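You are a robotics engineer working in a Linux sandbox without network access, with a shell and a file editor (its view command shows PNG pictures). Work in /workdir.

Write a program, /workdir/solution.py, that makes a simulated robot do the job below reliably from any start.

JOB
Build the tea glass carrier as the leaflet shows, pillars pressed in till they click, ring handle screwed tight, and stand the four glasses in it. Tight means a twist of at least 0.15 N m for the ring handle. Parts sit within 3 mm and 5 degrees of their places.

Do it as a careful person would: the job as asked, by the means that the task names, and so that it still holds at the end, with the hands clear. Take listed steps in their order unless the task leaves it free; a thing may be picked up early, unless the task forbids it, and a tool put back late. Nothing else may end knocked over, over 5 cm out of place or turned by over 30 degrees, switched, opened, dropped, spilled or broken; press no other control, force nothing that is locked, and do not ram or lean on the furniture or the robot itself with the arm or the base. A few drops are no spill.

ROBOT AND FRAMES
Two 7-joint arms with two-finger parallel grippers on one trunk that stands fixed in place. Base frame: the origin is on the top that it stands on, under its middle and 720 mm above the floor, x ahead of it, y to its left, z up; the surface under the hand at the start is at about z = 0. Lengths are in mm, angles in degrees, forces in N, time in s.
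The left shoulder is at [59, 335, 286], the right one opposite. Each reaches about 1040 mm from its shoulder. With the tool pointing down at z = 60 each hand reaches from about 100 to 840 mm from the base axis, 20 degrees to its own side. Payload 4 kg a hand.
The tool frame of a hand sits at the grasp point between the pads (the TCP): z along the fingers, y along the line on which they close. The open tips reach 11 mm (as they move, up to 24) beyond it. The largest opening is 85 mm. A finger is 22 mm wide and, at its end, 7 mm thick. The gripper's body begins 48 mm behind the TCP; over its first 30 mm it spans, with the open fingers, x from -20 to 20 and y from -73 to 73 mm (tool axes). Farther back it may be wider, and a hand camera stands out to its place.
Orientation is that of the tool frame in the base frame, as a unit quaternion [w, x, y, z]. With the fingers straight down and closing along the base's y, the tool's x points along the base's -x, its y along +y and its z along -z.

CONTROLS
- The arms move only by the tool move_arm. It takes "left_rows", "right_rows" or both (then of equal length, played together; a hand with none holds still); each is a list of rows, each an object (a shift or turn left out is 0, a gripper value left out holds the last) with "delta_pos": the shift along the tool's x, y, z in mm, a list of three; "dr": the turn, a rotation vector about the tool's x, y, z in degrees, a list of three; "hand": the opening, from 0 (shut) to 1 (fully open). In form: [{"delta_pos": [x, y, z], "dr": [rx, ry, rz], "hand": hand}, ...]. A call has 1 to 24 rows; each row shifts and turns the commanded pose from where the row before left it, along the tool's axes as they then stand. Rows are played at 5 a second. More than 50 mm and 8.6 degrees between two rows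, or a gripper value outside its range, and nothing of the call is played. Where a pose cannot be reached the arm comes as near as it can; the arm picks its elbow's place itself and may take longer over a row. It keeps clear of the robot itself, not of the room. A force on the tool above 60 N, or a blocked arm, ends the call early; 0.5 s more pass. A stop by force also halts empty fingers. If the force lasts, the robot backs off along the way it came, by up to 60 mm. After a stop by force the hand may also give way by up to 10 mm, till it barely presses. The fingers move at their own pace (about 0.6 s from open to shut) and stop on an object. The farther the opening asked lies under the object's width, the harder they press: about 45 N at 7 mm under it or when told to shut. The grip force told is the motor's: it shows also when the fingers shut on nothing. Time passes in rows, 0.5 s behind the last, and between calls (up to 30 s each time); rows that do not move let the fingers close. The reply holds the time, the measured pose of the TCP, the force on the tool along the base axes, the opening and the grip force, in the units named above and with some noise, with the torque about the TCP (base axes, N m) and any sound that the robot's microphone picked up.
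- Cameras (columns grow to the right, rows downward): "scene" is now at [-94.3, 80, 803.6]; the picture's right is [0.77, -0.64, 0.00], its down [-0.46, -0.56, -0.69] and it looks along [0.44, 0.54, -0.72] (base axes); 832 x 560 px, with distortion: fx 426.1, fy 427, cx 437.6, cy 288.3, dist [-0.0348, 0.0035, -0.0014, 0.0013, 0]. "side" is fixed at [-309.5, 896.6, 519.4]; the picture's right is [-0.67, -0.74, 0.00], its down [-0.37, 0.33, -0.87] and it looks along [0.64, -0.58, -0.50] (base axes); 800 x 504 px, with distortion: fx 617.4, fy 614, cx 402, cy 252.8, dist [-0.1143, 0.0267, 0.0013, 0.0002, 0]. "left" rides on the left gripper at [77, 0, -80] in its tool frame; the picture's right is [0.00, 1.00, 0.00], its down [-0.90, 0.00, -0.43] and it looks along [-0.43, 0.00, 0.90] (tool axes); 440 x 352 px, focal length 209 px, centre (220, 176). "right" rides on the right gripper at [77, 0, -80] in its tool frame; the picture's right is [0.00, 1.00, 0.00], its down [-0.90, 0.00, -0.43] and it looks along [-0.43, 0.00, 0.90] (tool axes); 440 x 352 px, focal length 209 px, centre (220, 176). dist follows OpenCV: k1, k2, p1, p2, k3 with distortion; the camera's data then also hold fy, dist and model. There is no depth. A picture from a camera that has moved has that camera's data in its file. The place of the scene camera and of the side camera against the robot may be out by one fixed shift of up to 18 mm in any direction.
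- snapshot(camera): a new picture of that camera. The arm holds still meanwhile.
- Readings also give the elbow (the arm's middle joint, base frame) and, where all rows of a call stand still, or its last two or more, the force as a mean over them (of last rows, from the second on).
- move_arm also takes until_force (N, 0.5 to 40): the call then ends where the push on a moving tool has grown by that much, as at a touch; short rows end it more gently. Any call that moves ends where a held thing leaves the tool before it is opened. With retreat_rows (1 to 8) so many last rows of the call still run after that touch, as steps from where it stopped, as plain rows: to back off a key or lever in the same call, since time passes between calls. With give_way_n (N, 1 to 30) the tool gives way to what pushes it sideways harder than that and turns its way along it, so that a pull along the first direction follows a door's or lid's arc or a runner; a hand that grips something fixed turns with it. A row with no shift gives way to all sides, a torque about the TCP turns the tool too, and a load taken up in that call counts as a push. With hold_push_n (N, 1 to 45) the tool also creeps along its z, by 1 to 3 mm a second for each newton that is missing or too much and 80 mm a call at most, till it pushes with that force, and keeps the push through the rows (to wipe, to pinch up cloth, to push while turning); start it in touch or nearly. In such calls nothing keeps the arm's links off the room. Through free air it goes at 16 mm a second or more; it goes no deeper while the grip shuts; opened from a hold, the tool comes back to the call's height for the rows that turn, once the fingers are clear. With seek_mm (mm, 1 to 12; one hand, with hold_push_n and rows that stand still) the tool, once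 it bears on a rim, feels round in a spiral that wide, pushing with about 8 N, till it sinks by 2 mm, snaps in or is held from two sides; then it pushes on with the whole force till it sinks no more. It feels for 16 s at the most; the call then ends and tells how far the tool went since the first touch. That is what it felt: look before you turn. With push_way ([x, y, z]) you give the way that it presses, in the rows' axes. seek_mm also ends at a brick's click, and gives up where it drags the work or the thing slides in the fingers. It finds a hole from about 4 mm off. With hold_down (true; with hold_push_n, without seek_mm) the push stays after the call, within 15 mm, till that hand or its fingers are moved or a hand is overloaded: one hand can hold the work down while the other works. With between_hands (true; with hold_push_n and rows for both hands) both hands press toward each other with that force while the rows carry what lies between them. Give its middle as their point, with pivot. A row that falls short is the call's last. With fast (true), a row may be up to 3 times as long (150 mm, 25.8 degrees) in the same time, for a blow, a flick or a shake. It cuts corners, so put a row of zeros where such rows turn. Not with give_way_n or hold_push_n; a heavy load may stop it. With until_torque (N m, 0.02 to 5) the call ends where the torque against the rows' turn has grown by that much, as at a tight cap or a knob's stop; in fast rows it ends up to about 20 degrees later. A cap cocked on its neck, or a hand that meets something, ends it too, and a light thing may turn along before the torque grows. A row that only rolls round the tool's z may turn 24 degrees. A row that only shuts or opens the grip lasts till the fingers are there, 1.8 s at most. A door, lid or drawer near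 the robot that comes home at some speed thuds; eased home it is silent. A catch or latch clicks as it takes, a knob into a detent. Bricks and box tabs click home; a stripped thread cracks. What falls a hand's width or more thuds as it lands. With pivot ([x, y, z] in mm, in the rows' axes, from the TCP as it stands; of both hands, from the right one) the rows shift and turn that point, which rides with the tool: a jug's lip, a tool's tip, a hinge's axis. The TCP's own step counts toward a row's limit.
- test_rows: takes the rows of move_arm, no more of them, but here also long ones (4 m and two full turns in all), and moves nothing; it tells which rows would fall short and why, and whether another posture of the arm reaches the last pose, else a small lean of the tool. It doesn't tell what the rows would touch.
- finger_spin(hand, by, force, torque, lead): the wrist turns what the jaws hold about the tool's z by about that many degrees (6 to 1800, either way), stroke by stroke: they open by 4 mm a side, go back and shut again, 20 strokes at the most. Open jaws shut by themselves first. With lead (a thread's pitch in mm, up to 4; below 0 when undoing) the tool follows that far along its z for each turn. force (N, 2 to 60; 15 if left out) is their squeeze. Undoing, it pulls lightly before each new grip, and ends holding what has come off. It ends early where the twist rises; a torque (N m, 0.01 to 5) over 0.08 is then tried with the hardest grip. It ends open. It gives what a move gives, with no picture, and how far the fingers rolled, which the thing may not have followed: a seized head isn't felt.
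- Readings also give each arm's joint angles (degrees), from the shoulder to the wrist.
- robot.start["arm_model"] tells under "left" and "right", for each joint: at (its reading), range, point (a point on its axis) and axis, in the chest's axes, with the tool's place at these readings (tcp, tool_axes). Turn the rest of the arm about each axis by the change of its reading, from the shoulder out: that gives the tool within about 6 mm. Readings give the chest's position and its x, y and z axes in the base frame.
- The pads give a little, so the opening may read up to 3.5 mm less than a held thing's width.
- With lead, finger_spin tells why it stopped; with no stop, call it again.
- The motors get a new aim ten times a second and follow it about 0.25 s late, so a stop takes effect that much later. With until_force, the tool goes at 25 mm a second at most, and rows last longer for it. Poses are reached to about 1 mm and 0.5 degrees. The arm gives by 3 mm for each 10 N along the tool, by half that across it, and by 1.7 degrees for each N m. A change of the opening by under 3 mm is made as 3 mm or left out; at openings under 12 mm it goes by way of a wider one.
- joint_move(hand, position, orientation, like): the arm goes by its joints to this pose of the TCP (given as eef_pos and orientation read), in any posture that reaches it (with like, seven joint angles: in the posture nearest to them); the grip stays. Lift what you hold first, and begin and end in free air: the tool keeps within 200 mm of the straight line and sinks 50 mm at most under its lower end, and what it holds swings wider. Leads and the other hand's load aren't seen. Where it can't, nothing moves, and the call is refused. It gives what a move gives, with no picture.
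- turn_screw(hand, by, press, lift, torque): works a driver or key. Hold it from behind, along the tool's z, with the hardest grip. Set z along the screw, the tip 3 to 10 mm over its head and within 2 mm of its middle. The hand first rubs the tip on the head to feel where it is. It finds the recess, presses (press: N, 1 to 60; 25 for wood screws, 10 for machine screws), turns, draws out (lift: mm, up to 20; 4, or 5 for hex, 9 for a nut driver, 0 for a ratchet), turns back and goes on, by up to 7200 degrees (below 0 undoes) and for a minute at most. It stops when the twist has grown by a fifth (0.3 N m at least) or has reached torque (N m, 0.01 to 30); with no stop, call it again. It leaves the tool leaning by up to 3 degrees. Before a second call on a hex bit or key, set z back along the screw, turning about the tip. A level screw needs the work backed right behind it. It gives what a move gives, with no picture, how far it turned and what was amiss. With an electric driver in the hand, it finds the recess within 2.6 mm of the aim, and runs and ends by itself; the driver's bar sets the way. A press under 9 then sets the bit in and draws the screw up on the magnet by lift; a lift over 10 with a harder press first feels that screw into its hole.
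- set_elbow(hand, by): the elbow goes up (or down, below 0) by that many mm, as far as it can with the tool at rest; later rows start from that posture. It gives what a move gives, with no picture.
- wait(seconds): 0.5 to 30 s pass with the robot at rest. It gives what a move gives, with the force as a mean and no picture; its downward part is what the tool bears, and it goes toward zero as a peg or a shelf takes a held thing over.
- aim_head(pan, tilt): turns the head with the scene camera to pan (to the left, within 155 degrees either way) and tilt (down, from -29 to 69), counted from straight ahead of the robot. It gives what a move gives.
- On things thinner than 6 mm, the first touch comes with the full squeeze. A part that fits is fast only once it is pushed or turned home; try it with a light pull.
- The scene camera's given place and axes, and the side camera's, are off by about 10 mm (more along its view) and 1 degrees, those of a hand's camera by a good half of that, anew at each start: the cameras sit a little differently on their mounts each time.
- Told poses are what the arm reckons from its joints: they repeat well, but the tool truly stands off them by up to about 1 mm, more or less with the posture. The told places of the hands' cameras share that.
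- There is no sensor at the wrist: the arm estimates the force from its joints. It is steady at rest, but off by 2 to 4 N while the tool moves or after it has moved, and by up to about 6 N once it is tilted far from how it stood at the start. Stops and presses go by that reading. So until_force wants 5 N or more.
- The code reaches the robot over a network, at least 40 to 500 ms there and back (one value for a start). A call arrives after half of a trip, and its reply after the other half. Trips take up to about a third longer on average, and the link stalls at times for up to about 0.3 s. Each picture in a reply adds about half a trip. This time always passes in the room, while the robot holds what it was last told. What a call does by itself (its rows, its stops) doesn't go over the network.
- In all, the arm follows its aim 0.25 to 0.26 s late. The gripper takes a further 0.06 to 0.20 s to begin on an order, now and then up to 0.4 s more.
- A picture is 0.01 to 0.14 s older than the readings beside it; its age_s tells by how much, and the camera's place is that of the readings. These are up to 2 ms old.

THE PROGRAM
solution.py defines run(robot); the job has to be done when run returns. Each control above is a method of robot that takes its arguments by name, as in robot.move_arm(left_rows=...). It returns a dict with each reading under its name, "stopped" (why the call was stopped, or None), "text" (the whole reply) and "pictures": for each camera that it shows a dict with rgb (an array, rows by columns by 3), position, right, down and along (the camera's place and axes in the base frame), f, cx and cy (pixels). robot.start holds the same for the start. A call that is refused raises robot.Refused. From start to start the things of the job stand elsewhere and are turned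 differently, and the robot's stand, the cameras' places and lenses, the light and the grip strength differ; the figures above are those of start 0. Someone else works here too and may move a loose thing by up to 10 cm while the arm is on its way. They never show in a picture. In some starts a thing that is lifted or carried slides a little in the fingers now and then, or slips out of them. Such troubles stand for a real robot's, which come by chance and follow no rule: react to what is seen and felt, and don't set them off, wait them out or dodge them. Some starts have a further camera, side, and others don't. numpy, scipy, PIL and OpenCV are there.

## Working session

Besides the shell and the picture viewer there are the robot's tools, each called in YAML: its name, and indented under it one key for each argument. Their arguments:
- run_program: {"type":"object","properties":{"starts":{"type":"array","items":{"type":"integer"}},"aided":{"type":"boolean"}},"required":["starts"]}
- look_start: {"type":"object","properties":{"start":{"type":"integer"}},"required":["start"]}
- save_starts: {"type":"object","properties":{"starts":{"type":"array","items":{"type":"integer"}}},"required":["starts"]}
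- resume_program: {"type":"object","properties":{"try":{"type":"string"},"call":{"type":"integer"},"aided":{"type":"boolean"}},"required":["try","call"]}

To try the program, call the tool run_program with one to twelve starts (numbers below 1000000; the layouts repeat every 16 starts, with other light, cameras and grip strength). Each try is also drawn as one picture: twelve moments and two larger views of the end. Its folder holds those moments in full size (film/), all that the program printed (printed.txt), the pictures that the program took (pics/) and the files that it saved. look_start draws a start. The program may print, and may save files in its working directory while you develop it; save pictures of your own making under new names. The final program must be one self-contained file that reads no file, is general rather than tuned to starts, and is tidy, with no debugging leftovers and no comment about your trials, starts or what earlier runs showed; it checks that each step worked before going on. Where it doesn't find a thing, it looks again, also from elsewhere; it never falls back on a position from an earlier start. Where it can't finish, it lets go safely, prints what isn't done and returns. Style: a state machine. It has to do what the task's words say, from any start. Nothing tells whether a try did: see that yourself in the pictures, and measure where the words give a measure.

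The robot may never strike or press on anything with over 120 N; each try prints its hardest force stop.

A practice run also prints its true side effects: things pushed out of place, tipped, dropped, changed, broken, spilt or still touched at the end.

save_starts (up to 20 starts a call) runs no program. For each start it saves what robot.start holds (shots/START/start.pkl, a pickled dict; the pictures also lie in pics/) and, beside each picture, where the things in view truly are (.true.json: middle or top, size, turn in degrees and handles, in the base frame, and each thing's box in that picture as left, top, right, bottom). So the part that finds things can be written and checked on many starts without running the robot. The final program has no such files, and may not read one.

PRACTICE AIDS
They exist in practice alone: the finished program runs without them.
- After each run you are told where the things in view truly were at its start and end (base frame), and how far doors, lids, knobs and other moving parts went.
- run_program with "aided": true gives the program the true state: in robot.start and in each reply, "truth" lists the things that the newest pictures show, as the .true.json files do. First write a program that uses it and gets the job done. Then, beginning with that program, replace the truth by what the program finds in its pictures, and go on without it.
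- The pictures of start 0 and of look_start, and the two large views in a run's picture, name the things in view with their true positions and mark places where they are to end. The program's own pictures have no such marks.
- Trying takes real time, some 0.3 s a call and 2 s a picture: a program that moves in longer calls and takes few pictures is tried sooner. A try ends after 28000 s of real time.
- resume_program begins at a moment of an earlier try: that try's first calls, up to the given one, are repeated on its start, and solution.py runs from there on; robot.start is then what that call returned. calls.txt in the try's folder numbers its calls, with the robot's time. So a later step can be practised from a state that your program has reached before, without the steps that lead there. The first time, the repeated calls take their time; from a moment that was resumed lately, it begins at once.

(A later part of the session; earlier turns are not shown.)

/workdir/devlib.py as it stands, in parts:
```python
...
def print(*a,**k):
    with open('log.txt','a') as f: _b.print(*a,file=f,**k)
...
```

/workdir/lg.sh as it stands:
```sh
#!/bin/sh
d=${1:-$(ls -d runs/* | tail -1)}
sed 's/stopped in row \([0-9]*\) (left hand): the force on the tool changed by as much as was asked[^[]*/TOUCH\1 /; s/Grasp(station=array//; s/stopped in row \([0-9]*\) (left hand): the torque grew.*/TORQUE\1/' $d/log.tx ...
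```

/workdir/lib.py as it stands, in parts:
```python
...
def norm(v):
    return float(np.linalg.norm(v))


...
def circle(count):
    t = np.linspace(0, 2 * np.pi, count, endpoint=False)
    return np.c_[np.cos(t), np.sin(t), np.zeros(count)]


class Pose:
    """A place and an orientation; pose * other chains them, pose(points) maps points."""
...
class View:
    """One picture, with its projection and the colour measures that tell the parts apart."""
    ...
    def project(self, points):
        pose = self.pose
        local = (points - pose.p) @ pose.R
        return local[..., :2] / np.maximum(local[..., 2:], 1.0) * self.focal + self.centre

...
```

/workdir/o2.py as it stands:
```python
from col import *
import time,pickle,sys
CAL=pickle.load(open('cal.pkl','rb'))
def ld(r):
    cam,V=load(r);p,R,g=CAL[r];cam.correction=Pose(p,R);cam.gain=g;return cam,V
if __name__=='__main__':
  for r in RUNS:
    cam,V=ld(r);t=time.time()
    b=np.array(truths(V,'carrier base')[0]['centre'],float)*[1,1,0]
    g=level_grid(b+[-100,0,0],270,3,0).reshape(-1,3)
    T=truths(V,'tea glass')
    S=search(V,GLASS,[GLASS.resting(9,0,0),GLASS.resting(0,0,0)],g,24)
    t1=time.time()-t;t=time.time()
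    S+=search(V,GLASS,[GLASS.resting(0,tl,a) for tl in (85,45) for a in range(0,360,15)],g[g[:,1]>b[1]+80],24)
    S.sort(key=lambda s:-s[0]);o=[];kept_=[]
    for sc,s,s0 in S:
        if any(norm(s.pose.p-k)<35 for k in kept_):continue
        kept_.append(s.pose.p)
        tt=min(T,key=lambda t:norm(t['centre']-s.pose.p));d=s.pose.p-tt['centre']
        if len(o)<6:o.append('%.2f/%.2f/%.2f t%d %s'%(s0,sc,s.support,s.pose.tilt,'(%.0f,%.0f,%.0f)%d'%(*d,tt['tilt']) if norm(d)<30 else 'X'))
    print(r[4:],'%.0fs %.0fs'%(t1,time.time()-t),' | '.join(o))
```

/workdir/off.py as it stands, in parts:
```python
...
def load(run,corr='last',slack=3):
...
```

```bash
cd /workdir && ls runs/017_start58/film; python3 jj.py 017_start58 650 730; cat jj.py; ./lg.sh runs/017_start63 | grep -a -B12 -A45 -m1 "HEARD" | cut -c1-150
```

```text
00_0s.png
01_26s.png
02_90s.png
03_114s.png
04_144s.png
05_203s.png
06_251s.png
07_346s.png
08_430s.png
09_534s.png
10_735s.png
11_801s.png
080 658.5 [456. 257. 191.] [   0.   -0. -150.] [ 39.  23.  40. 106. -17.  57. -23.] elbow z 674
081 664.0 [177. 409. 120.] [  3.  25. -61.] [ 32.  26.  62. 140. -10.  48. -80.] elbow z 663
082 670.1 [113. 479. 119.] [-23. -10.  60.] [ -38.   35.   73.  138.  -35.   66. -100.] elbow z 632
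083 674.6 [177. 444. 119.] [-3. 25. 60.] [  22.   34.   71.  136.  -19.   53. -175.] elbow z 633
084 685.3 [130. 424. 124.] [ 13.  38. 161.] [ -4.  25.   3. 140.  19.  53.   9.] elbow z 667
085 705.8 [235. 394.  60.] [-39.   0. -90.] [-41.  40.  20. 133. -39.  54.   7.] elbow z 607
086 710.9 [234. 396.  95.] [-40.   0. -90.] [-40.  35.  22. 132. -34.  60.   2.] elbow z 632
087 714.2 [235. 395.  61.] [-40.   0. -90.] [-42.  41.  20. 132. -38.  54.   6.] elbow z 606
088 719.3 [236. 394.  95.] [-38.  -0. -90.] [-39.  34.  22. 132. -35.  58.   2.] elbow z 636
089 722.5 [235. 394.  61.] [-39.   0. -90.] [-41.  40.  20. 132. -38.  54.   6.] elbow z 607
090 727.8 [236. 395.  94.] [-38.   0. -90.] [-39.  34.  22. 133. -35.  58.   1.] elbow z 637
import pickle,glob,sys,numpy as np
from lib import *
np.set_printoptions(precision=0,suppress=True,linewidth=200)
r,a,b=sys.argv[1],float(sys.argv[2]),float(sys.argv[3])
for f in sorted(glob.glob(f'runs/{r}/view*.pkl')):
    d=pickle.load(open(f,'rb'));j=d['joints']
    if a<=d['t']<=b: print(f[-7:-4],d['t'],d['tool'][0],tool_angles(d['tool'][1]),j,'elbow z %.0f'%(286+420.8*np.cos(np.radians(j[1]))))
base [428.93 224.41  29.07] 0.14 sup 0.95 n 132
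seated? pillar 1 [ 0.02  0.38 -0.11] tilt 0.2 score 0.77
== fetch 164.6
refit pillar [271.93  51.68  40.5 ] d [ 0.15  0.9  -0.  ] tilt 0.0 sup 0.71 n 35 score 0.61
      v27 true-est [0.1 0.3 0.5] tilt 0/0.0
MOUNT cost 0.23577821237168403
plan MOUNT ([ 0.,  0., 12.]), width=14, depth=10.5, yaw=0, lean=0)
refit pillar [272.11  51.95  40.5 ] d [0.18 0.27 0.  ] tilt 0.0 sup 0.87 n 70 score 0.76
      v28 true-est [-0.1  0.   0.5] tilt 0/0.0
gripped 14.0 34.8 [-0.1  0.3  0. ] [ 0.09  0.45 -0.  ]
== mount 177.2
goal (array([428.77, 288.41,  48.55]), 45)
HEARD 180.4 : thud
stopped in row 5 (left hand): the held thing left the tool; the commanded
Setback: the move was stopped (stopped in row 5 (left hand): the held thing left the tool; the commanded pose is now the measured one).
== recover 180.4
== survey 185.7
board [341.92 224.71   9.  ] 0.007873406962901524 0.8547008547008547
base [429.03 224.63  29.07] 0.07 sup 1.00 n 132
base [429.22 224.46  29.09] 0.12 sup 0.98 n 528
seated? pillar 4 [0.07 0.18 0.92] tilt 0.8 score 0.66
seated? pillar 4 [-0.14  0.08  0.83] tilt 0.5 score 0.68
seated? pillar 5 [1.44 0.2  1.43] tilt 1.0 score -0.06
seated? pillar 5 [-1.36  0.78  0.39] tilt 1.0 score -0.01
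plate [249.17 224.64  26.4 ] 0.3 0.98 [249.17 224.64  25.  ]
   plate [249.17 224.64  25.  ] 0 1.0
   pillar [315.53 114.23  37.51] 0 0.69
   pillar [217.95  51.66  40.5 ] 0 0.47
   sleeve [499.74 112.63  34.01] 0 0.57
   ring handle [484.33  19.69  12.38] 89 0.55
   glass [299.25 379.5   51.5 ] 0 0.67
   glass [420.92 385.89  51.51] 0 0.66
   glass [506.3  340.27  51.5 ] 0 0.61
   glass [627.31 -25.18  42.5 ] 0 0.36
== fetch 242.6
refit pillar [315.1  114.52  37.51] d [-0.43  0.29 -0.  ] tilt 0.0 sup 0.93 n 29 score 0.75
      v44 true-est [-0.1  0.5  0.5] tilt 0/0.0
MOUNT cost 0.44144507655150844
plan MOUNT ([ 0.,  0., 12.]), width=14, depth=10.5, yaw=240, lean=0)
refit pillar [314.91 114.49  37.51] d [-0.19 -0.03  0.  ] tilt 0.0 sup 0.83 n 64 score 0.74
      v45 true-est [0.1 0.5 0.5] tilt 0/0.0
gripped 13.6 34.8 [-0.2 -0.9 -1.2] [-0.21  0.21  0.49]
== mount 272.2
goal (array([429.07, 288.47,  48.57]), 15)
held pillar [-0.13  0.   26.49] [-0.32  0.05 -0.12 -0.03  0.06 -0.  ] 0.78 [-1.02  0.23  0.35  0.03  0.62 -0.  ] 0.89 n 37 13.6
      v46 true-est [0.3 0.1 0.6] tilt 0/0.4 moved 0.4
base [429.22 224.29  29.09] 0.18 sup 1.00 n 79
held pillar [-0.45  0.05 26.37] [-0.1   0.07 -0.07 -0.03  0.13 -0.  ] 0.67 [-0.87  0.24  0.76  0.03  1.55 -0.  ] 0.94 n 36 13.6
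      v47 true-est [ 0.3  0.1 -0.2] tilt 0/0.3 moved 0.3
base [429.21 224.22  29.09] 0.19 sup 1.00 n 138
lower [0.   0.32 1.11] [ 1.1  0.  -1.2] TOUCH4 []
press [428.9 288.6  74.9] [-2.7  0.  15.8] None [': snap']
== check 290.3
base [429.42 224.67  29.09] 0.13 sup 1.00 n 114
seated? pillar 1 [ 0.16  0.23 -0.17] tilt 0.0 score 0.78
== fetch 293.1
refit pillar [217.05  51.69  40.5 ] d [-0.9   0.02  0.  ] tilt 0.0 sup 1.00 n 29 score 0.76
      v49 true-est [-0.1  0.3  0.5] tilt 0/0.0
```

View /workdir/runs/017_start58/film.png

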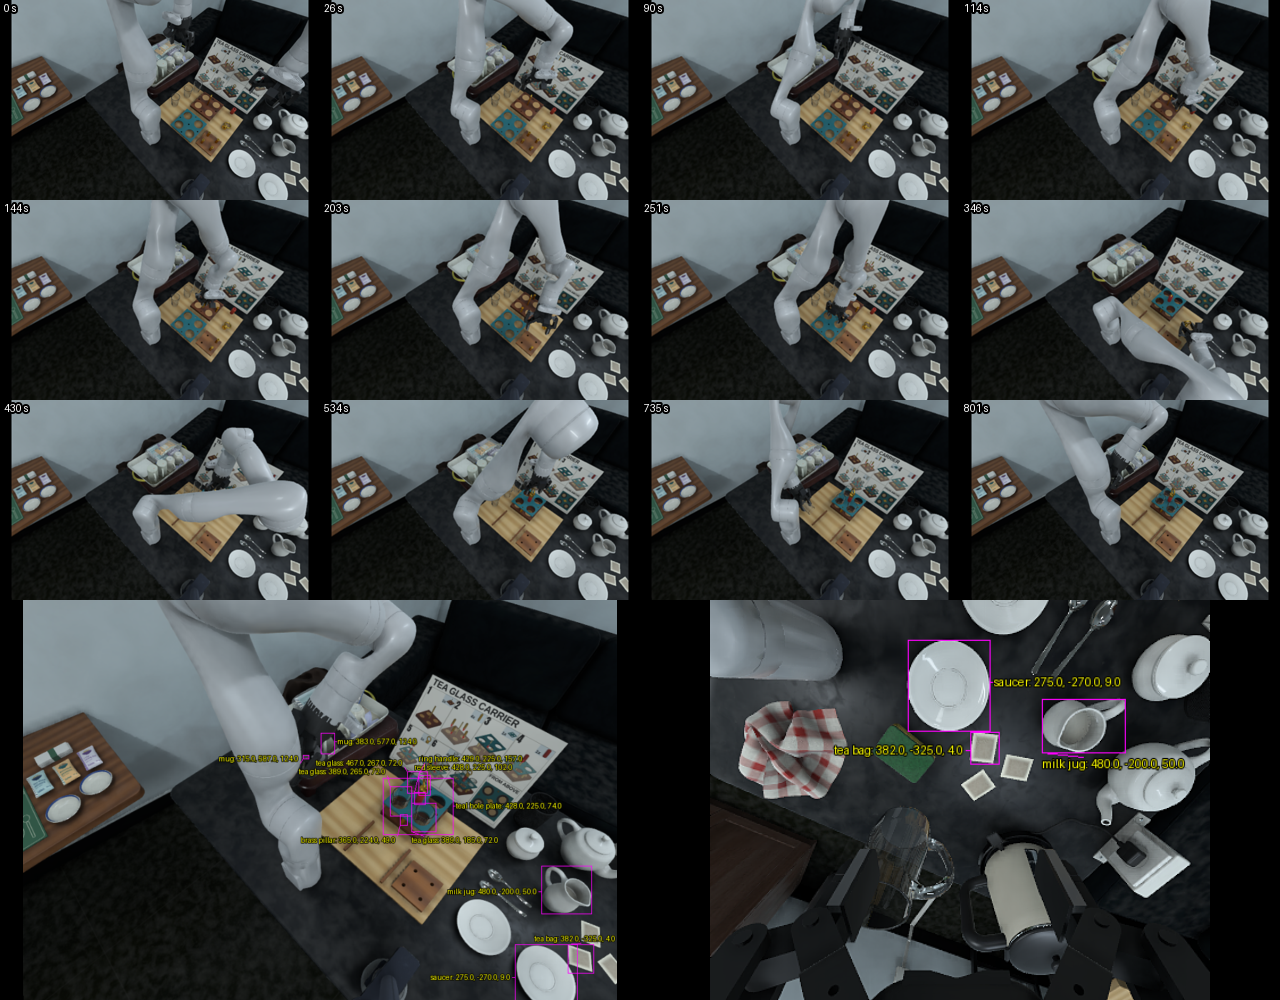

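```bash
cd /workdir && cat geo.py | head -30; python3 - <<'E'
import pickle,glob,numpy as np
seen={}
for f in sorted(glob.glob('runs/017_start5[028]/view*.pkl')):
    d=pickle.load(open(f,'rb'))
    for t in d['truth'] or []:
        k=(t['name'],tuple(np.round(np.array(t['centre'])/30)))
        if t['name'] in ('tea glass','brass pillar','ring handle','red sleeve','teal hole plate'): continue
        if k not in seen: seen[k]=t
for k,t in sorted(seen.items(),key=lambda kv:kv[1]['centre'][1]):
    print(t['name'],np.round(np.array(t['centre'])-[342,225,0]),t.get('size'),t.get('turn'),{a:b for a,b in t.items() if a not in('name','centre','size','turn','box','handles')})
E
```

```text
from o2 import *
import lib
def resid(views,shape,place,spread):
    x,sup,seen=fit_outlines(views,shape,place,spread,(3,2,2))
    c=0;n=0
    for v in views:
        t=trace_outline(v,shape,place(x,v),3);m=((v.project(place(x,v)(t.points))-t.pixels)*t.normals).sum(1)
        c+=np.log(1+(m/.5)**2).sum()+2.5*(t.expected-len(m));n+=t.expected
    return c/max(n,1)+0.03*((x/spread)**2).sum(),x
def scan(make,p,steps,cases,rounds=3):
    def f(p): return np.mean([resid(v,make(p),pl,np.array(sp))[0] for v,pl,sp in cases])
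    best=f(p);print('start',best)
    for r in range(rounds):
        for k,s in enumerate(steps):
            for d in (s,-s):
                while True:
                    q=list(p);q[k]+=d/(1+r*.5);c=f(q)
                    if c<best-1e-3: best,p=c,q
                    else: break
        print(round(best,3),np.round(p,2))
    return p
if __name__=='__main__':
    cam,V=load('010_start20')
    cases=[]
    for k,(x,z) in zip((19,23,27,31),((-.09,25.5),(.4,26.1),(.09,26.4),(.47,26.3))):
        cases.append((V[k:k+2],lambda d,v,x=x,z=z:v.tool*Pose([x,0,z],FINGERS_DOWN).nudged(d),(.5,.5,.4,.3,.4,.1)))
    mk=lambda p:Turned('pillar','brass',[(-28.5,p[0],-26.5,p[1]),(-26.5,p[1],p[2],p[1]),(p[2],p[3],p[4],p[3]),(p[4],p[5],p[7]-2,p[5]),(p[7]-2,p[5],p[7],p[6])],[(0,)],0)
    p=scan(mk,[2.8,3.9,-19.5,7,22.5,3,2,28.5],[.4,.3,.5,.2,.5,.3,.4,.5],cases)
    for v,pl,sp in cases: print(resid(v,mk(p),pl,np.array((1.5,.5,1.5,.5,2,.5)))[1])
    cases=[]
tea bag [  40. -550.    4.] [46.0, 54.0, 7.0] None {'yaw': 24.0, 'tilt': 0, 'foot_top_z': [0.0, 7.0]}
tea bag [ 118. -550.    4.] [46.0, 54.0, 7.0] None {'yaw': -70.0, 'tilt': 0, 'foot_top_z': [0.0, 7.0]}
saucer [ -67. -495.    9.] [135.0, 133.0, 18.0] None {'yaw': -90.0, 'tilt': 0, 'foot_top_z': [0.0, 18.0]}
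milk jug [ 138. -425.   50.] [115.0, 75.0, 100.0] None {'yaw': 60.0, 'tilt': 0, 'foot_top_z': [0.0, 100.0]}
teaspoon [  78. -335.    7.] [140.0, 29.0, 14.0] None {'yaw': 86.0, 'tilt': 0, 'foot_top_z': [0.0, 14.0]}
teaspoon [  38. -335.    7.] [140.0, 29.0, 14.0] None {'yaw': 93.0, 'tilt': 0, 'foot_top_z': [0.0, 14.0]}
saucer [ -67. -330.    9.] [135.0, 133.0, 18.0] None {'yaw': -90.0, 'tilt': 0, 'foot_top_z': [0.0, 18.0]}
sugar bowl lid [ 208. -300.   76.] [78.0, 78.0, 36.0] None {'yaw': -90.0, 'tilt': 0, 'foot_top_z': [58.0, 94.0]}
sugar bowl [ 208. -300.   33.] [89.0, 89.0, 65.0] None {'yaw': -90.0, 'tilt': 0, 'foot_top_z': [0.0, 65.0]}
mesh napkin holder [ 328. -275.   49.] [80.0, 80.0, 98.0] None {'yaw': -90.0, 'tilt': 0, 'foot_top_z': [0.0, 98.0]}
glass carrier leaflet [320.  -5. 133.] [420.0, 193.0, 265.0] None {'yaw': -90.0, 'tilt': 0, 'foot_top_z': [0.0, 265.0]}
carrier base [88. -1. 73.] [150.0, 150.0, 127.0] None {'yaw': -90.0, 'tilt': 0, 'foot_top_z': [9.0, 136.0]}
pale parts board [ 1. -1. 11.] [430.0, 340.0, 21.0] None {'yaw': -90.0, 'tilt': 0, 'foot_top_z': [0.0, 21.0]}
carrier base [87.  0. 73.] [150.0, 150.0, 127.0] None {'yaw': -90.0, 'tilt': 0, 'foot_top_z': [9.0, 136.0]}
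pale parts board [ 0.  0. 11.] [430.0, 340.0, 21.0] None {'yaw': -90.0, 'tilt': 0, 'foot_top_z': [0.0, 21.0]}
glass carrier leaflet [323.   0. 133.] [420.0, 193.0, 265.0] None {'yaw': -90.0, 'tilt': 0, 'foot_top_z': [0.0, 265.0]}
tea cup [205. 348. 116.] [95.0, 70.0, 64.0] None {'yaw': -92.0, 'tilt': 180, 'foot_top_z': [84.0, 148.0]}
mug [ 41. 350. 124.] [98.0, 68.0, 80.0] None {'yaw': -128.0, 'tilt': 180, 'foot_top_z': [84.0, 164.0]}
tea cup [131. 356. 116.] [95.0, 70.0, 64.0] None {'yaw': -97.0, 'tilt': 180, 'foot_top_z': [84.0, 148.0]}
mug [-28. 357. 124.] [98.0, 68.0, 80.0] None {'yaw': -114.0, 'tilt': 180, 'foot_top_z': [84.0, 164.0]}
mug [-27. 360. 124.] [98.0, 68.0, 80.0] None {'yaw': -115.0, 'tilt': 180, 'foot_top_z': [84.0, 164.0]}
mug [-26. 360. 124.] [98.0, 68.0, 80.0] None {'yaw': -115.0, 'tilt': 180, 'foot_top_z': [84.0, 164.0]}
serving tray [108. 425. 100.] [277.0, 478.0, 40.0] None {'yaw': -90.0, 'tilt': 0, 'foot_top_z': [80.0, 120.0]}
paper napkin [-16. 474.  92.] None None {'corners': [[404.0, 631.0, 88.0], [404.0, 767.0, 88.0], [257.0, 766.0, 117.0], [254.0, 631.0, 114.0]], 'top_z': 117.0, 'own_corners': [[257.0, 766.0, 117.0], [254.0, 631.0, 114.0], [404.0, 631.0, 88.0], [404.0, 767.0, 88.0]], 'lies_open': 1.0}
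```

```bash
cd /workdir && ./lg.sh runs/017_start56 | grep -a -B12 -A22 -m1 "finds no way" | cut -c1-150; ./lg.sh runs/017_start59 | grep -a -B12 -A12 -m2 "carrier is not where" | cut -c1-150
```

```text
      v45 true-est [0.3 0.5 0.1] tilt 0/0.2 moved 0.1
base [428.46 225.64  77.07] -0.18 sup 0.99 n 268
lower [ 0.13 -0.19  0.2 ] [-0.7  0.4  2.2] TOUCH17 []
== check 433.6
base [428.64 225.58  77.07] -0.15 sup 1.00 n 160
seated? sleeve 1 [ 0.53 -0.28 -0.49] tilt 0.0 score 0.73
== fetch 437.4
refit ring handle [420.89 103.9   18.85] d [0.35 0.48 0.69] tilt 104.4 sup 0.92 n 225 score 0.74
      v49 true-est [ 0.1 -0.9 -0.9] tilt 103/104.4
STAND cost 100.0
LAY cost 100.0
STAND cost 100.0
Setback: the hand finds no way to the ring handle.
== recover 451.1
== survey 458.6
board [342.32 224.91   8.99] -0.20327352889509512 0.9401709401709402
base [428.65 225.2   77.07] -0.15 sup 1.00 n 160
elbow 119 690.1 [-0.68  0.45  0.1 ] [ 128.1   15.4   79.9  134.1   32.9   38.4 -135.4]
base [428.93 225.99  77.11] -0.16 sup 0.95 n 631
seated? plate 4 [ 0.03 -0.05  1.24] tilt 0.1 score 0.79
seated? sleeve 4 [ 0.55 -0.22  0.94] tilt 0.0 score 0.70
seated? ring handle 5 [-0.75  0.16 -1.17] tilt 0.2 score 0.00
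   ring handle [420.91 104.41  18.56] 104 0.59
   glass [291.93 364.77  51.5 ] 0 0.71
   glass [383.1 396.2  51.5] 0 0.7
   glass [499.37 361.44  51.5 ] 0 0.6
   glass [209.03 407.62  51.51] 0 0.54
== fetch 534.7
refit ring handle [420.89 104.08  19.47] d [-0.02 -0.33  0.9 ] tilt 104.4 sup 0.91 n 224 score 0.74
      v67 true-est [ 0.1 -1.1 -1.5] tilt 103/104.4
STAND cost 100.0
LAY cost 100.0
STAND cost 100.0
Setback: the hand finds no way to the ring handle.
== recover 554.3
refit plate [197.93 175.01  25.01] d [-0.18  0.51  0.01] tilt 0.0 sup 0.91 n 159 score 0.79
      v38 true-est [ 1.1 -0.  -3. ] tilt 0/0.0
MOUNT cost 1.6376570009738844
plan MOUNT ([40.,  0., -3.]), width=33.5, depth=7.0, yaw=0.0, lean=8)
refit plate [198.23 174.98  25.01] d [ 0.3  -0.03  0.01] tilt 0.0 sup 0.81 n 314 score 0.80
      v39 true-est [ 0.8  0.  -3. ] tilt 0/0.0
gripped 33.3 37.9 [-0.5 -0.7 -2.4] [ 0.02  0.23 -0.35]
== mount 315.7
goal (array([378.57, 174.81,  76.99]), 90)
held plate [40.2  -0.08 18.93] [-0.2  -0.03 -0.06 -0.01  0.05 -0.04] 0.27 [-0.1   0.55 -2.6  -0.21  4.9  -0.05] 0.94 n 100 32.8
      v40 true-est [ 0.5 -0.5 -2.6] tilt 5/5.1 moved 9.3
base [378.57 174.81  28.99] -0.00 sup 0.00 n 0
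Setback: the carrier is not where it was.
== recover 321.8
held plate [40.1   0.47 16.33] [ 0.02 -0.08  0.07 -0.03 -0.03 -0.06] 0.88 [ 0.03 -0.1   0.14 -0.09 -0.03 -0.07] 0.89 n 100 32.8
      v41 true-est [ 0.6 -0.1 -2.3] tilt 5/5.1 moved 0.2
base [378.57 174.81  28.99] -0.00 sup 0.00 n 0
base [653.9  204.55  29.  ] 35.19 sup 0.29 n 41
base [660.59 209.56  20.  ] 32.62 sup 0.24 n 41
== put_down 325.9
goal None
held plate [40.12  0.39 16.4 ] [ 0.06 -0.59 -0.06  0.33 -0.02 -0.11] 0.89 [ 0.13 -0.71 -0.13  0.32 -0.06 -0.07] 0.96 n 98 32.8
      v42 true-est [-0.3 -0.4 -2.6] tilt 1/0.6 moved 0.9
lower [ 1.16 -0.52  2.59] [ 0.9 -0.8 -0.9] TOUCH6 []
== fetch 341.3
refit plate [198.23 174.56  25.02] d [ 0.   -0.42  0.  ] tilt 0.0 sup 0.93 n 160 score 0.80
      v43 true-est [ 0.8  0.4 -3. ] tilt 0/0.0
MOUNT cost 1.5412851861763395
plan MOUNT ([40.,  0., -3.]), width=33.5, depth=7.0, yaw=0.0, lean=8)
refit plate [198.52 174.51  25.02] d [ 0.29 -0.05  0.  ] tilt 0.0 sup 0.86 n 316 score 0.80
      v44 true-est [ 0.5  0.5 -3. ] tilt 0/0.0
gripped 33.3 37.5 [-1.   0.  -1.7] [ 0.13 -0.72 -0.15]
== mount 363.0
goal (array([378.57, 174.81,  76.99]), 90)
held plate [40.36 -0.01 18.98] [ 0.12  0.37  0.24 -0.13 -0.09 -0.  ] 0.79 [ 0.12  0.5   0.64 -0.21 -0.05 -0.08] 0.93 n 107 33.3
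      v45 true-est [-0.   0.2 -3.4] tilt 0/0.2 moved 0.7
base [378.57 174.81  28.99] -0.00 sup 0.00 n 0
Setback: the carrier is not where it was.
== recover 369.1
held plate [40.48  0.36 19.22] [ 0.28  0.16  0.1  -0.08  0.04 -0.08] 0.84 [ 0.29  0.23  0.32 -0.15  0.09 -0.14] 0.92 n 107 33.3
      v46 true-est [ 0.2  0.3 -3.1] tilt 0/0.1 moved 0.5
base [378.57 174.81  28.99] -0.00 sup 0.00 n 0
base [751.17 427.27  29.  ] -0.06 sup 0.16 n 45
base [760.92 436.16  20.  ] -0.16 sup 0.14 n 44
== put_down 373.2
goal None
held plate [40.64  0.16 19.08] [-0.01 -0.34  0.01  0.22  0.05 -0.11] 0.87 [-0.02 -0.38  0.02  0.23  0.08 -0.12] 0.87 n 107 33.3
      v47 true-est [ 0.7 -0.5 -2.5] tilt 0/0.1 moved 0.9
lower [ 0.32 -1.08  2.95] [-0.2  0.7 -0.6] TOUCH6 []
== fetch 388.9
```

```bash
cd /workdir && ./lg.sh runs/017_start59 | grep -a -v -E "^held|true-est|^base|^seated|^elbow|^twist|^refit" | awk '/== mount 6[0-9][0-9]/{f=1} f' | grep -a -v "== tighten" | head -150 | cut -c1-130
```

```text
(no output)
```

View /workdir/runs/017_start59/film.png

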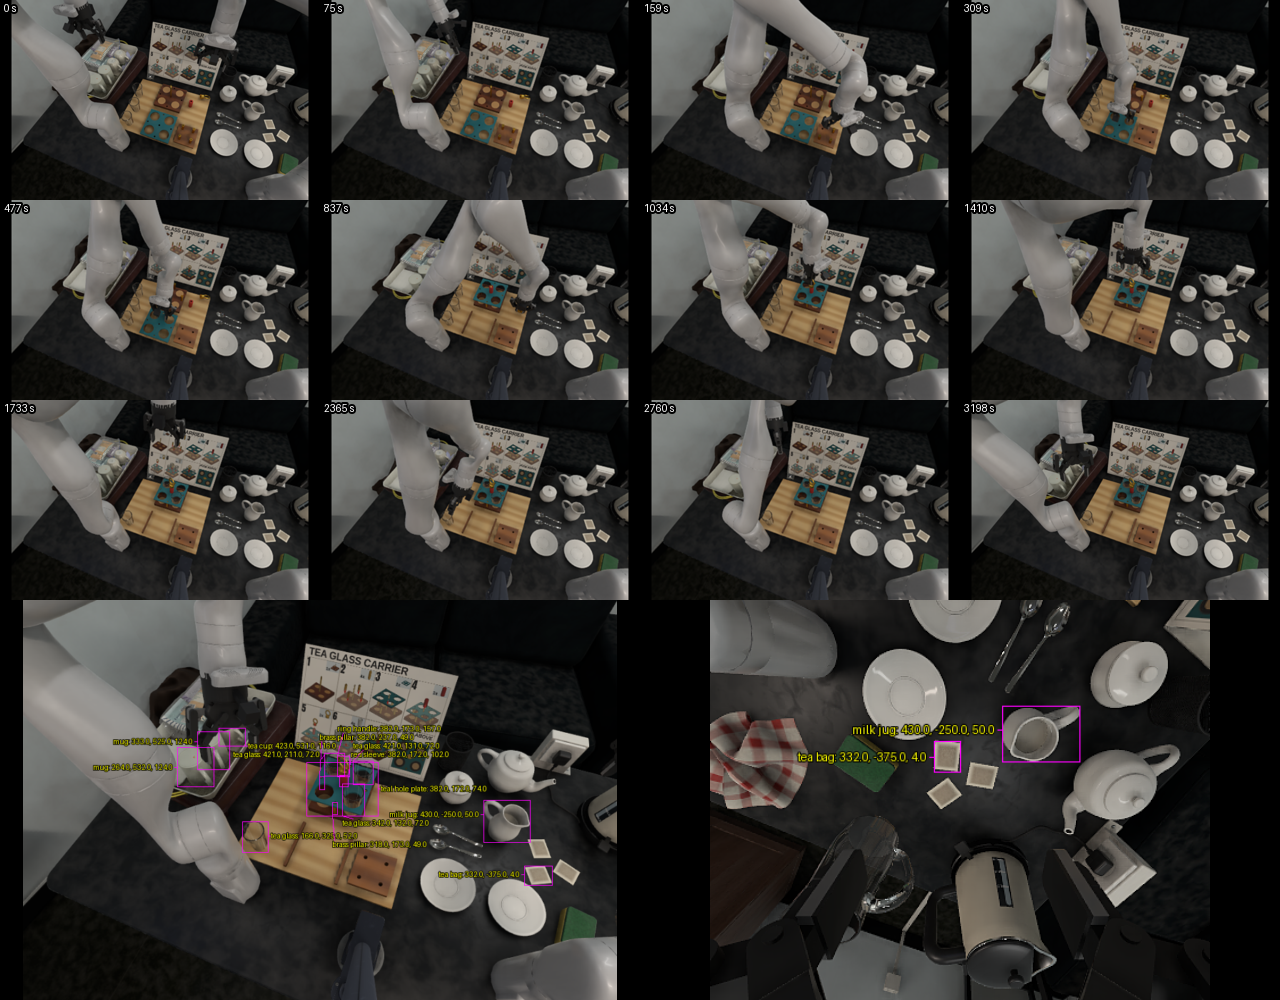

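```bash
cd /workdir && ./lg.sh runs/017_start59 | grep -a -v -E "^held|true-est|^base|^seated|^elbow|^twist|^board|== tighten|== survey|== recover" | sed -n '60,215p' | cut -c1-110
```

```text
== fetch 293.0
refit plate [197.93 175.01  25.01] d [-0.18  0.51  0.01] tilt 0.0 sup 0.91 n 159 score 0.79
MOUNT cost 1.6376570009738844
plan MOUNT ([40.,  0., -3.]), width=33.5, depth=7.0, yaw=0.0, lean=8)
refit plate [198.23 174.98  25.01] d [ 0.3  -0.03  0.01] tilt 0.0 sup 0.81 n 314 score 0.80
gripped 33.3 37.9 [-0.5 -0.7 -2.4] [ 0.02  0.23 -0.35]
== mount 315.7
goal (array([378.57, 174.81,  76.99]), 90)
Setback: the carrier is not where it was.
== put_down 325.9
goal None
lower [ 1.16 -0.52  2.59] [ 0.9 -0.8 -0.9] TOUCH6 []
== fetch 341.3
refit plate [198.23 174.56  25.02] d [ 0.   -0.42  0.  ] tilt 0.0 sup 0.93 n 160 score 0.80
MOUNT cost 1.5412851861763395
plan MOUNT ([40.,  0., -3.]), width=33.5, depth=7.0, yaw=0.0, lean=8)
refit plate [198.52 174.51  25.02] d [ 0.29 -0.05  0.  ] tilt 0.0 sup 0.86 n 316 score 0.80
gripped 33.3 37.5 [-1.   0.  -1.7] [ 0.13 -0.72 -0.15]
== mount 363.0
goal (array([378.57, 174.81,  76.99]), 90)
Setback: the carrier is not where it was.
== put_down 373.2
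goal None
lower [ 0.32 -1.08  2.95] [-0.2  0.7 -0.6] TOUCH6 []
== fetch 388.9
refit plate [197.52 174.09  25.02] d [-0.99 -0.42  0.01] tilt 0.0 sup 0.89 n 158 score 0.79
MOUNT cost 2.03367273060189
plan MOUNT ([40.,  0., -3.]), width=33.5, depth=7.0, yaw=0.0, lean=8)
refit plate [198.19 173.97  25.03] d [ 0.67 -0.12  0.01] tilt 0.0 sup 0.76 n 314 score 0.80
gripped 33.3 37.6 [-0.4 -1.1 -1.6] [ 0.16  0.1  -0.16]
== mount 412.1
goal (array([378.57, 174.81,  76.99]), 90)
Setback: the carrier is not where it was.
== put_down 422.4
goal None
lower [-0.    0.04  3.25] [-0.9  1.   1.4] TOUCH6 []
== fetch 438.6
refit plate [197.2  174.64  25.04] d [-0.99  0.66  0.01] tilt 0.0 sup 0.88 n 160 score 0.80
MOUNT cost 2.8566828598094887
plan MOUNT ([40.,  0., -3.]), width=33.5, depth=7.0, yaw=0.0, lean=16)
refit plate [197.43 174.42  25.04] d [ 0.23 -0.22  0.01] tilt 0.0 sup 0.83 n 314 score 0.80
gripped 33.9 38.5 [ 1.1  0.6 -0.4] [-0.7  -0.79 -0.68]
== mount 459.4
goal (array([378.57, 174.81,  76.99]), 90)
Setback: the carrier is not where it was.
== put_down 469.8
goal None
lower [-0.43 -0.72  2.82] [ 0.1 -1.3 -0.2] TOUCH6 []
== fetch 485.9
refit plate [196.39 173.5   25.05] d [-1.04 -0.92  0.  ] tilt 0.0 sup 0.89 n 160 score 0.80
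MOUNT cost 2.924947855225629
plan MOUNT ([40.,  0., -3.]), width=33.5, depth=7.0, yaw=0.0, lean=16)
refit plate [196.47 173.5   25.05] d [ 0.08 -0.    0.  ] tilt 0.0 sup 0.86 n 314 score 0.79
gripped 33.9 37.8 [ 0.   0.1 -1.3] [ 0.56 -0.73  0.72]
== mount 506.2
goal (array([378.57, 174.81,  76.99]), 90)
Setback: the carrier is not where it was.
== put_down 516.7
goal None
lower [ 0.44 -0.64  2.87] [-1.1 -0.5 -0.2] TOUCH6 []
== fetch 532.3
refit plate [196.57 173.3   25.06] d [ 0.1 -0.2  0. ] tilt 0.0 sup 0.92 n 158 score 0.80
MOUNT cost 3.6234691611859677
plan MOUNT ([40.,  0., -3.]), width=33.5, depth=7.0, yaw=180.0, lean=-8)
refit plate [196.55 173.    25.06] d [-0.02 -0.3   0.  ] tilt 0.0 sup 0.79 n 309 score 0.75
gripped 33.3 38.0 [ 0.4  1.2 -0.9] [-0.41  0.01  0.12]
== mount 553.4
goal (array([378.57, 174.81,  76.99]), -90)
lower [ 0.65 -0.83  0.26] [-0.8 -1.   3.4] None []
== check 574.6
== fetch 578.9
refit sleeve [370.64  56.7   33.99] d [-0.15 -0.15 -0.  ] tilt 0.0 sup 0.79 n 48 score 0.78
MOUNT cost 0.24929447156117815
plan MOUNT ([ 0.,  0., 13.]), width=22, depth=12, yaw=90, lean=0)
refit sleeve [370.65  56.72  33.99] d [ 0.01  0.02 -0.  ] tilt 0.0 sup 0.86 n 101 score 0.72
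gripped 22.1 38.1 [ 0.7 -0.1 -2.9] [ 0.15  0.58 -0.59]
== mount 598.3
goal (array([378.42, 174.08, 101.99]), 15)
lower [ 0.76 -0.28  0.12] [ 0.2  0.5 -0.5] TOUCH17 []
== check 620.4
== fetch 623.9
refit ring handle [454.73 -10.15  17.71] d [ 0.57 -0.7  -0.22] tilt 105.9 sup 0.86 n 232 score 0.67
STAND cost 100.0
LAY cost 5.097924148683578
plan LAY ([ -0.,  -0., -26.]), width=26, depth=10, yaw=180, lean=0)
refit ring handle [454.62 -10.    17.79] d [-0.11  0.15  0.09] tilt 106.1 sup 0.81 n 312 score 0.64
gripped 21.1 32.7 [-1.6  1.9  2.1] [ 0.38 -0.13  2.96]
Setback: the fingers did not close on the ring handle.
   ring handle [456.26 -22.08  14.21] 115 0.66
   glass [248.84 330.57  51.5 ] 0 0.68
   glass [340.69 356.09  51.51] 0 0.65
   glass [162.87 330.46  51.5 ] 0 0.52
   glass [498.77 345.19  44.32] 44 0.45
== fetch 722.5
refit ring handle [455.64 -22.07  14.42] d [-0.61  0.    0.21] tilt 114.9 sup 0.86 n 224 score 0.63
STAND cost 100.0
LAY cost 2.7757318788418717
plan LAY ([ -0.,  -0., -26.]), width=26, depth=10, yaw=180, lean=0)
refit ring handle [455.49 -22.02  14.39] d [-0.15  0.06 -0.03] tilt 115.5 sup 0.83 n 301 score 0.64
gripped 25.9 37.6 [-0.2  1.2 -1. ] [ 0.19 -0.15  0.78]
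== put_down 784.4
goal (array([378.03,  -2.39,  18.13]), 180)
lower [0.13 0.12 3.31] [ 0.2 -1.1 -1.2] TOUCH6 []
== fetch 797.5
refit ring handle [378.59  -3.24  18.29] d [ 0.56 -0.85  0.16] tilt 104.0 sup 0.96 n 224 score 0.77
STAND cost 100.0
LAY cost 1.2551993409493085
plan LAY ([ -0.,  -0., -26.]), width=26, depth=10, yaw=180, lean=0)
refit ring handle [378.48  -3.19  18.57] d [-0.1   0.06  0.28] tilt 104.2 sup 0.93 n 302 score 0.68
gripped 25.9 37.7 [-0.2  0.8 -1.7] [-0.57  0.45 -0.19]
== put_down 829.4
goal (array([378.03,  -2.39,  18.13]), 180)
lower [-0.37  0.77  3.65] [-0.2  0.   0.7] TOUCH6 []
== fetch 841.2
refit ring handle [377.44  -2.32  18.25] d [-0.59  0.07  0.12] tilt 103.8 sup 0.92 n 226 score 0.69
STAND cost 5.946396502507546
plan STAND ([0. , 0. , 6.5]), width=45, depth=8, yaw=180, lean=-40)
refit ring handle [377.3   -2.16  18.52] d [-0.13  0.16  0.27] tilt 103.2 sup 0.90 n 297 score 0.73
gripped 43.2 34.4 [-0.6 -1.3 -0.8] [-0.04  0.08  0.19]
== put_down 876.6
goal out of reach [332.64  19.73  38.99]
goal out of reach [297.79 -16.06  38.99]
goal (array([379.17,  31.74,  38.99]), 20)
lower [ 0.24 -0.3   3.36] [ 0.8  0.  -1.9] TOUCH6 []
== fetch 894.5
refit ring handle [378.54  31.48  38.98] d [-0.63 -0.26 -0.  ] tilt 0.0 sup 0.91 n 43 score 0.62
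MOUNT cost 1.0960323181228588
plan MOUNT ([ -0.,  -0., -22.]), width=26, depth=5.5, yaw=90, lean=0)
refit ring handle [378.75  31.58  38.98] d [ 0.22  0.11 -0.  ] tilt 0.0 sup 0.97 n 87 score 0.76
gripped 25.6 37.4 [-0.9  0.7 -0.3] [ 0.05 -0.58  0.62]
== mount 922.6
goal (array([379.03, 174.15, 157.02]), -180)
lower [0.2  1.02 5.2 ] [ 0.6  1.7 -0.4] TOUCH4 []
== start_thread 941.6
proof [382.5 174.1 170. ] [-1.4  7.7 21.4] [0.25 0.43 0.57] 7.2 96
== check 1107.0
== fetch 1110.4
refit glass [249.18 328.88  51.5 ] d [ 0.34 -1.69 -0.  ] tilt 0.0 sup 0.95 n 58 score 0.72
MOUNT cost 1.7422119074027314
plan MOUNT ([ 0.,  0., 32.]), width=54, depth=12, yaw=180, lean=-10)
refit glass [249.21 328.64  51.5 ] d [ 0.04 -0.24 -0.  ] tilt 0.0 sup 0.94 n 122 score 0.71
Setback: the fingers met something on their way to the glass.
== check 1153.9
   glass [341.87 355.05  51.51] 0 0.65
   glass [223.58 278.81  51.5 ] 0 0.64
   glass [164.09 329.45  51.5 ] 0 0.5
== fetch 1200.4
refit glass [341.93 354.51  51.51] d [ 0.06 -0.54 -0.  ] tilt 0.0 sup 0.97 n 58 score 0.75
MOUNT cost 1.1084867176426307
plan MOUNT ([ 0.,  0., 32.]), width=54, depth=12, yaw=270, lean=-10)
refit glass [341.94 354.12  51.5 ] d [ 0.01 -0.39 -0.  ] tilt 0.0 sup 0.91 n 121 score 0.67
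gripped 53.1 29.4 [-0.4 -0.2 -0.7] [ 0.06 -0.43  0.72]
== mount 1226.7
goal (array([421.32, 211.1 ,  71.61]), -45)
lower [-0.41 -0.18 -0.12] [-0.2 -0.9  3.3] None []
== check 1248.7
```

```bash
cd /workdir && ./lg.sh runs/017_start59 | grep -a -v -E "^held|true-est|^base|^elbow|^twist|^board|== tighten|== survey|== recover" | awk '/== check 1248/{f=1} f' | head -90 | cut -c1-130; python3 jj.py 017_start59 1250 1420 | cut -c1-120
```

```text
== check 1248.7
seated? glass 1 [-0.18 -0.27 -0.88] tilt 0.8 score 0.63
== fetch 1252.3
refit glass [223.78 279.82  51.5 ] d [ 0.2   1.01 -0.  ] tilt 0.0 sup 0.86 n 58 score 0.63
MOUNT cost 1.8770917276706214
plan MOUNT ([ 0.,  0., 32.]), width=54, depth=12, yaw=195, lean=-20)
refit glass [223.55 279.77  51.49] d [-0.23 -0.05 -0.  ] tilt 0.0 sup 0.83 n 126 score 0.61
gripped 53.1 29.4 [-0.4  0.7 -0.4] [0.06 0.26 0.03]
== mount 1276.8
goal (array([341.25, 131.6 ,  71.55]), -135)
lower [ 0.51  0.55 -0.04] [ 0.7 -0.2 -0.7] TOUCH14 []
== check 1300.6
seated? glass 1 [-0.01  0.45 -1.44] tilt 0.9 score 0.57
== fetch 1304.5
refit glass [164.52 329.79  51.5 ] d [ 0.43  0.34 -0.  ] tilt 0.0 sup 0.84 n 58 score 0.63
MOUNT cost 100.0
Setback: the hand finds no way to the glass.
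seated? ring handle 4 [-0.28  0.59 -0.32] tilt 0.3 score 0.57
seated? glass 4 [-0.2   0.03 -1.41] tilt 2.0 score 0.19
seated? glass 4 [-0.33  0.   -0.01] tilt 1.1 score 0.49
seated? glass 4 [-0.15  0.07 -0.21] tilt 0.3 score 0.55
seated? glass 5 [ 0.15  0.23 -2.2 ] tilt 2.8 score 0.17
seated? glass 5 [-0.28  0.3  -1.56] tilt 2.3 score 0.25
== check 1341.6
seated? glass 1 [-0.3  -0.63 -0.3 ] tilt 1.0 score 0.25
seated? glass 5 [ 0.11  0.33 -2.09] tilt 2.7 score 0.17
   glass [164.82 328.4   51.5 ] 0 0.53
== fetch 1389.4
refit glass [164.69 328.65  51.5 ] d [-0.13  0.25 -0.  ] tilt 0.0 sup 0.91 n 58 score 0.65
MOUNT cost 100.0
Setback: the hand finds no way to the glass.
seated? ring handle 4 [-0.2   0.68 -0.1 ] tilt 0.2 score 0.56
seated? glass 4 [-0.39 -0.94 -0.09] tilt 0.5 score 0.50
seated? glass 4 [ 0.28  0.13 -0.45] tilt 0.7 score 0.56
seated? glass 4 [ 0.13  0.06 -1.86] tilt 2.0 score 0.19
seated? glass 5 [-0.45  0.21 -2.02] tilt 2.2 score 0.15
seated? glass 5 [ 0.1   0.26 -1.86] tilt 2.1 score 0.25
== check 1421.8
seated? glass 1 [-0.47 -0.64 -0.55] tilt 1.1 score 0.29
seated? glass 5 [-0.52  0.17 -2.08] tilt 2.2 score 0.15
Setback: the move was stopped (stopped in row 1 (left hand): the arm was blocked (arm near the robot's body); the commanded pose i
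seated? ring handle 4 [-0.28  0.64 -0.18] tilt 0.3 score 0.58
seated? glass 4 [-0.15 -1.24  0.14] tilt 0.8 score 0.49
seated? glass 4 [ 0.16  0.06 -0.25] tilt 0.4 score 0.55
seated? glass 4 [-0.14  0.06 -1.87] tilt 1.7 score 0.19
seated? glass 5 [-0.03  0.27 -1.89] tilt 3.2 score 0.16
seated? glass 5 [-0.09  0.21 -1.98] tilt 2.0 score 0.25
== check 1477.6
seated? glass 1 [-0.34 -0.56 -0.39] tilt 0.9 score 0.21
Setback: the glass does not show in its place.
seated? ring handle 4 [-0.37  0.79 -0.79] tilt 0.2 score 0.67
seated? glass 4 [-0.14 -0.4  -0.36] tilt 0.8 score 0.51
seated? glass 4 [ 0.3  -0.16 -0.45] tilt 1.0 score 0.59
seated? glass 4 [ 1.99 -0.02  1.15] tilt 2.1 score 0.19
seated? glass 5 [ 0.14 -0.63 -3.56] tilt 3.7 score 0.24
seated? glass 5 [1.61 0.24 1.  ] tilt 2.0 score 0.24
== check 1507.5
seated? glass 1 [ 0.21 -0.08  0.31] tilt 0.4 score 0.30
seated? glass 5 [ 0.02 -0.91 -3.58] tilt 3.7 score 0.24
   glass [163.98 329.08  51.5 ] 0 0.52
== fetch 1553.4
refit glass [164.61 328.77  51.5 ] d [ 0.63 -0.31 -0.  ] tilt 0.0 sup 0.90 n 58 score 0.64
MOUNT cost 100.0
Setback: the hand finds no way to the glass.
seated? ring handle 4 [-0.18  0.66 -0.3 ] tilt 0.2 score 0.58
seated? glass 4 [-0.39 -0.83  0.03] tilt 0.4 score 0.50
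seated? glass 4 [-0.04 -0.12 -0.25] tilt 0.1 score 0.56
seated? glass 4 [ 0.02  0.04 -1.61] tilt 2.0 score 0.19
seated? glass 5 [ 0.01  0.15 -1.97] tilt 3.2 score 0.17
seated? glass 5 [-0.02  0.28 -1.45] tilt 2.2 score 0.25
== check 1586.1
seated? glass 1 [-0.42 -0.43 -0.6 ] tilt 0.8 score 0.26
seated? glass 5 [-0.08  0.02 -1.92] tilt 3.4 score 0.18
   glass [164.11 329.42  51.5 ] 0 0.53
== fetch 1636.0
refit glass [164.55 328.81  51.5 ] d [ 0.45 -0.61 -0.  ] tilt 0.0 sup 0.93 n 58 score 0.65
MOUNT cost 100.0
Setback: the hand finds no way to the glass.
seated? ring handle 4 [-0.26  0.73 -0.26] tilt 0.2 score 0.57
seated? glass 4 [-0.18 -1.25  0.06] tilt 0.8 score 0.50
seated? glass 4 [-0.26  0.02 -0.54] tilt 0.2 score 0.56
seated? glass 4 [ 0.03 -0.11 -1.86] tilt 1.8 score 0.19
seated? glass 5 [-0.16  0.49 -2.04] tilt 2.7 score 0.14
seated? glass 5 [-0.02  0.18 -1.96] tilt 2.1 score 0.25
== check 1668.4
seated? glass 1 [-0.4  -0.52 -0.51] tilt 0.9 score 0.25
seated? glass 5 [-0.18  0.27 -2.07] tilt 2.8 score 0.14
   glass [164.05 329.47  51.5 ] 0 0.53
== fetch 1715.7
refit glass [164.51 329.06  51.5 ] d [ 0.46 -0.41 -0.  ] tilt 0.0 sup 0.90 n 58 score 0.64
139 1252.3 [409. 203. 191.] [   0.    0. -150.] [ 20.  17.  -0. 110.   0.  53. -50.] elbow z 689
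140 1257.0 [205. 227. 147.] [  25.   -3. -150.] [  49.   15.  -14.  134.   21.   55. -109.] elbow z 693
141 1262.3 [226. 280. 164.] [  -5.   19. -165.] [-16.  11. -24. 131.  -4.  57. -21.] elbow z 699
142 1286.0 [339. 129. 180.] [ 17. -10.  60.] [ 18.  26. -46. 112.  39.  66.  36.] elbow z 665
143 1287.8 [340. 130. 168.] [ 17. -10.  60.] [ 19.  27. -45. 113.  40.  65.  35.] elbow z 660
144 1304.5 [342. 147. 192.] [ 0. -0. 90.] [ -3.  18. -46. 115.  16.  53.  39.] elbow z 686
145 1309.6 [216. 347. 148.] [-3. 25. 60.] [-47.  24. -51. 130.  15.  61. 104.] elbow z 670
146 1323.1 [372. 203. 399.] [  1.  -0. 180.] [-30.   8. -60.  85.   8.  91. -30.] elbow z 703
147 1326.7 [385. 171. 246.] [ -0.   0. 180.] [-18.  20. -57. 104.  18.  66. -45.] elbow z 682
148 1331.1 [312. 176. 232.] [ -3. -25. 120.] [-23. -17. -53. 135.  -7.  32.  33.] elbow z 688
149 1335.7 [319. 201. 232.] [ -10.  -23. -150.] [-40. -22. -46. 138. -38.  40. -10.] elbow z 676
150 1341.6 [343. 116. 231.] [  20.  -15. -180.] [ -90.  -22. -131.  107.    9.   61.  -48.] elbow z 675
151 1345.0 [355. 132. 170.] [   0.  -30. -180.] [ -81.  -17. -121.  136.   25.   15.  -67.] elbow z 689
152 1349.8 [366.  43. 246.] [  0. -15. 180.] [ -95.  -17. -134.  106.   -3.   51.  -39.] elbow z 689
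153 1353.1 [290.  25. 217.] [  2. -36. 150.] [ -63.  -20. -129.  121.   31.   39.  -63.] elbow z 681
154 1358.0 [223.  44. 248.] [   0.   -0. -180.] [ -82.  -11. -131.  110.   -8.   63.  -47.] elbow z 700
155 1362.1 [ 96.  84. 217.] [-16. -32. 120.] [ -35.   -1. -155.  138.   46.   54.  -93.] elbow z 707
156 1370.4 [148. 242. 234.] [  25.   -3. -150.] [ -71.    2. -139.  129.   14.   75. -104.] elbow z 706
157 1376.4 [254. 293. 247.] [  13.   -7. -120.] [ -91.   16. -134.  130.   28.   68. -117.] elbow z 690
158 1379.6 [232. 218. 218.] [  32.  -16. -150.] [ -82.  -13. -143.  126.   23.   67. -104.] elbow z 696
159 1383.9 [378. 246. 229.] [  26.  -15. -120.] [-102.  -16. -131.  117.   22.   54. -103.] elbow z 690
160 1389.4 [475. 378. 236.] [-10.  17. -60.] [-167.  -40. -131.   78.  -28.   96.  -83.] elbow z 610
161 1394.4 [201. 288. 148.] [ 15.  20. -90.] [-121.  -20. -134.  132.   -4.   58.  -98.] elbow z 682
162 1406.2 [372. 203. 400.] [  0.  -0. 180.] [-118.   -6. -131.   85.   -4.   91.  -14.] elbow z 705
163 1409.7 [386. 171. 246.] [  0.  -0. 180.] [-120.  -15. -134.  105.  -12.   65.   -9.] elbow z 692
164 1413.7 [313. 176. 231.] [ -3. -25. 120.] [-103.    9. -150.  136.   35.   38.  -11.] elbow z 701
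165 1418.3 [320. 201. 232.] [ -10.  -23. -150.] [-122.   14. -152.  138.   18.   30.  -72.] elbow z 695
```

```bash
cd /workdir && cat > moved.py <<'E'
import pickle,glob,sys,numpy as np
from lib import *
np.set_printoptions(precision=0,suppress=True,linewidth=200)
KIT=('tea glass','brass pillar','ring handle','red sleeve','teal hole plate','paper napkin')
for r in sorted(glob.glob('runs/'+sys.argv[1]+'*')):
    known=[];prev=None
    for f in sorted(glob.glob(r+'/view*.pkl')):
        d=pickle.load(open(f,'rb'))
        for t in d['truth'] or []:
            if t['name'] in KIT: continue
            c=np.array(t['centre'],float)
            m=[k for k in known if k[0]==t['name'] and norm(k[1]-c)<32]
            if not m: known.append([t['name'],c,f[-7:-4],d['t']]);continue
            k=m[0]
            if norm(k[1]-c)>(4.5 if t['name'] in('carrier base','pale parts board') else 1.8):
                print(r[-7:],t['name'],c-k[1],'between v',k[2],k[3],'and v',f[-7:-4],d['t']);k[1]=c
            k[2],k[3]=f[-7:-4],d['t']
E
python3 moved.py 017; python3 - <<'E'
import pickle,glob,numpy as np,cv2
from lib import *
ims=[]
for f in sorted(glob.glob('runs/017_start58/view0[01]*.pkl')):
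    d=pickle.load(open(f,'rb'))
    if any(t['name']=='serving tray' for t in d['truth']) and len(ims)<6:
        pic=d['pic'];im=np.ascontiguousarray(np.clip(pic['rgb'].astype(float)**0.7*5.3,0,255).astype(np.uint8))
        class C: correction=Pose(*d['corr']);slack=3;gain=np.ones(3)
        v=View(C,pic,Pose(*d['tool']),d['opening'])
        for (x0,x1,y,z,col) in ((-131,347,286,120,(255,0,0)),(-150,350,270,0,(0,255,0)),(-150,350,270,80,(0,255,255))):
            P=np.array([[x0,y+150,z],[x0,y,z],[x1,y,z]],float)+[342,225,0]
            Q=np.vstack([np.linspace(a,b,30) for a,b in zip(P,P[1:])])
            for p in v.project(Q):
                if abs(p).max()<2000: cv2.circle(im,tuple(int(a) for a in p),1,col,-1)
        ims.append(im)
print(len(ims))
while len(ims)%3: ims.append(ims[0]*0)
cv2.imwrite('v/tray.png',np.vstack([np.hstack(ims[i:i+3]) for i in range(0,len(ims),3)])[:,:,::-1])
E
```

```text
start51 carrier base [ 5. -2.  0.] between v 082 774.0 and v 083 795.0
start58 mug [0. 2. 0.] between v 089 722.5 and v 090 727.8
start58 tea cup [-2.  1.  0.] between v 089 722.5 and v 090 727.8
start58 mug [2. 1. 0.] between v 096 753.4 and v 097 756.5
start58 mug [1. 2. 0.] between v 096 753.4 and v 097 756.5
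start58 tea cup [1. 2. 0.] between v 097 756.5 and v 098 761.6
start58 mug [-1.  2.  0.] between v 103 781.7 and v 104 791.0
2
```

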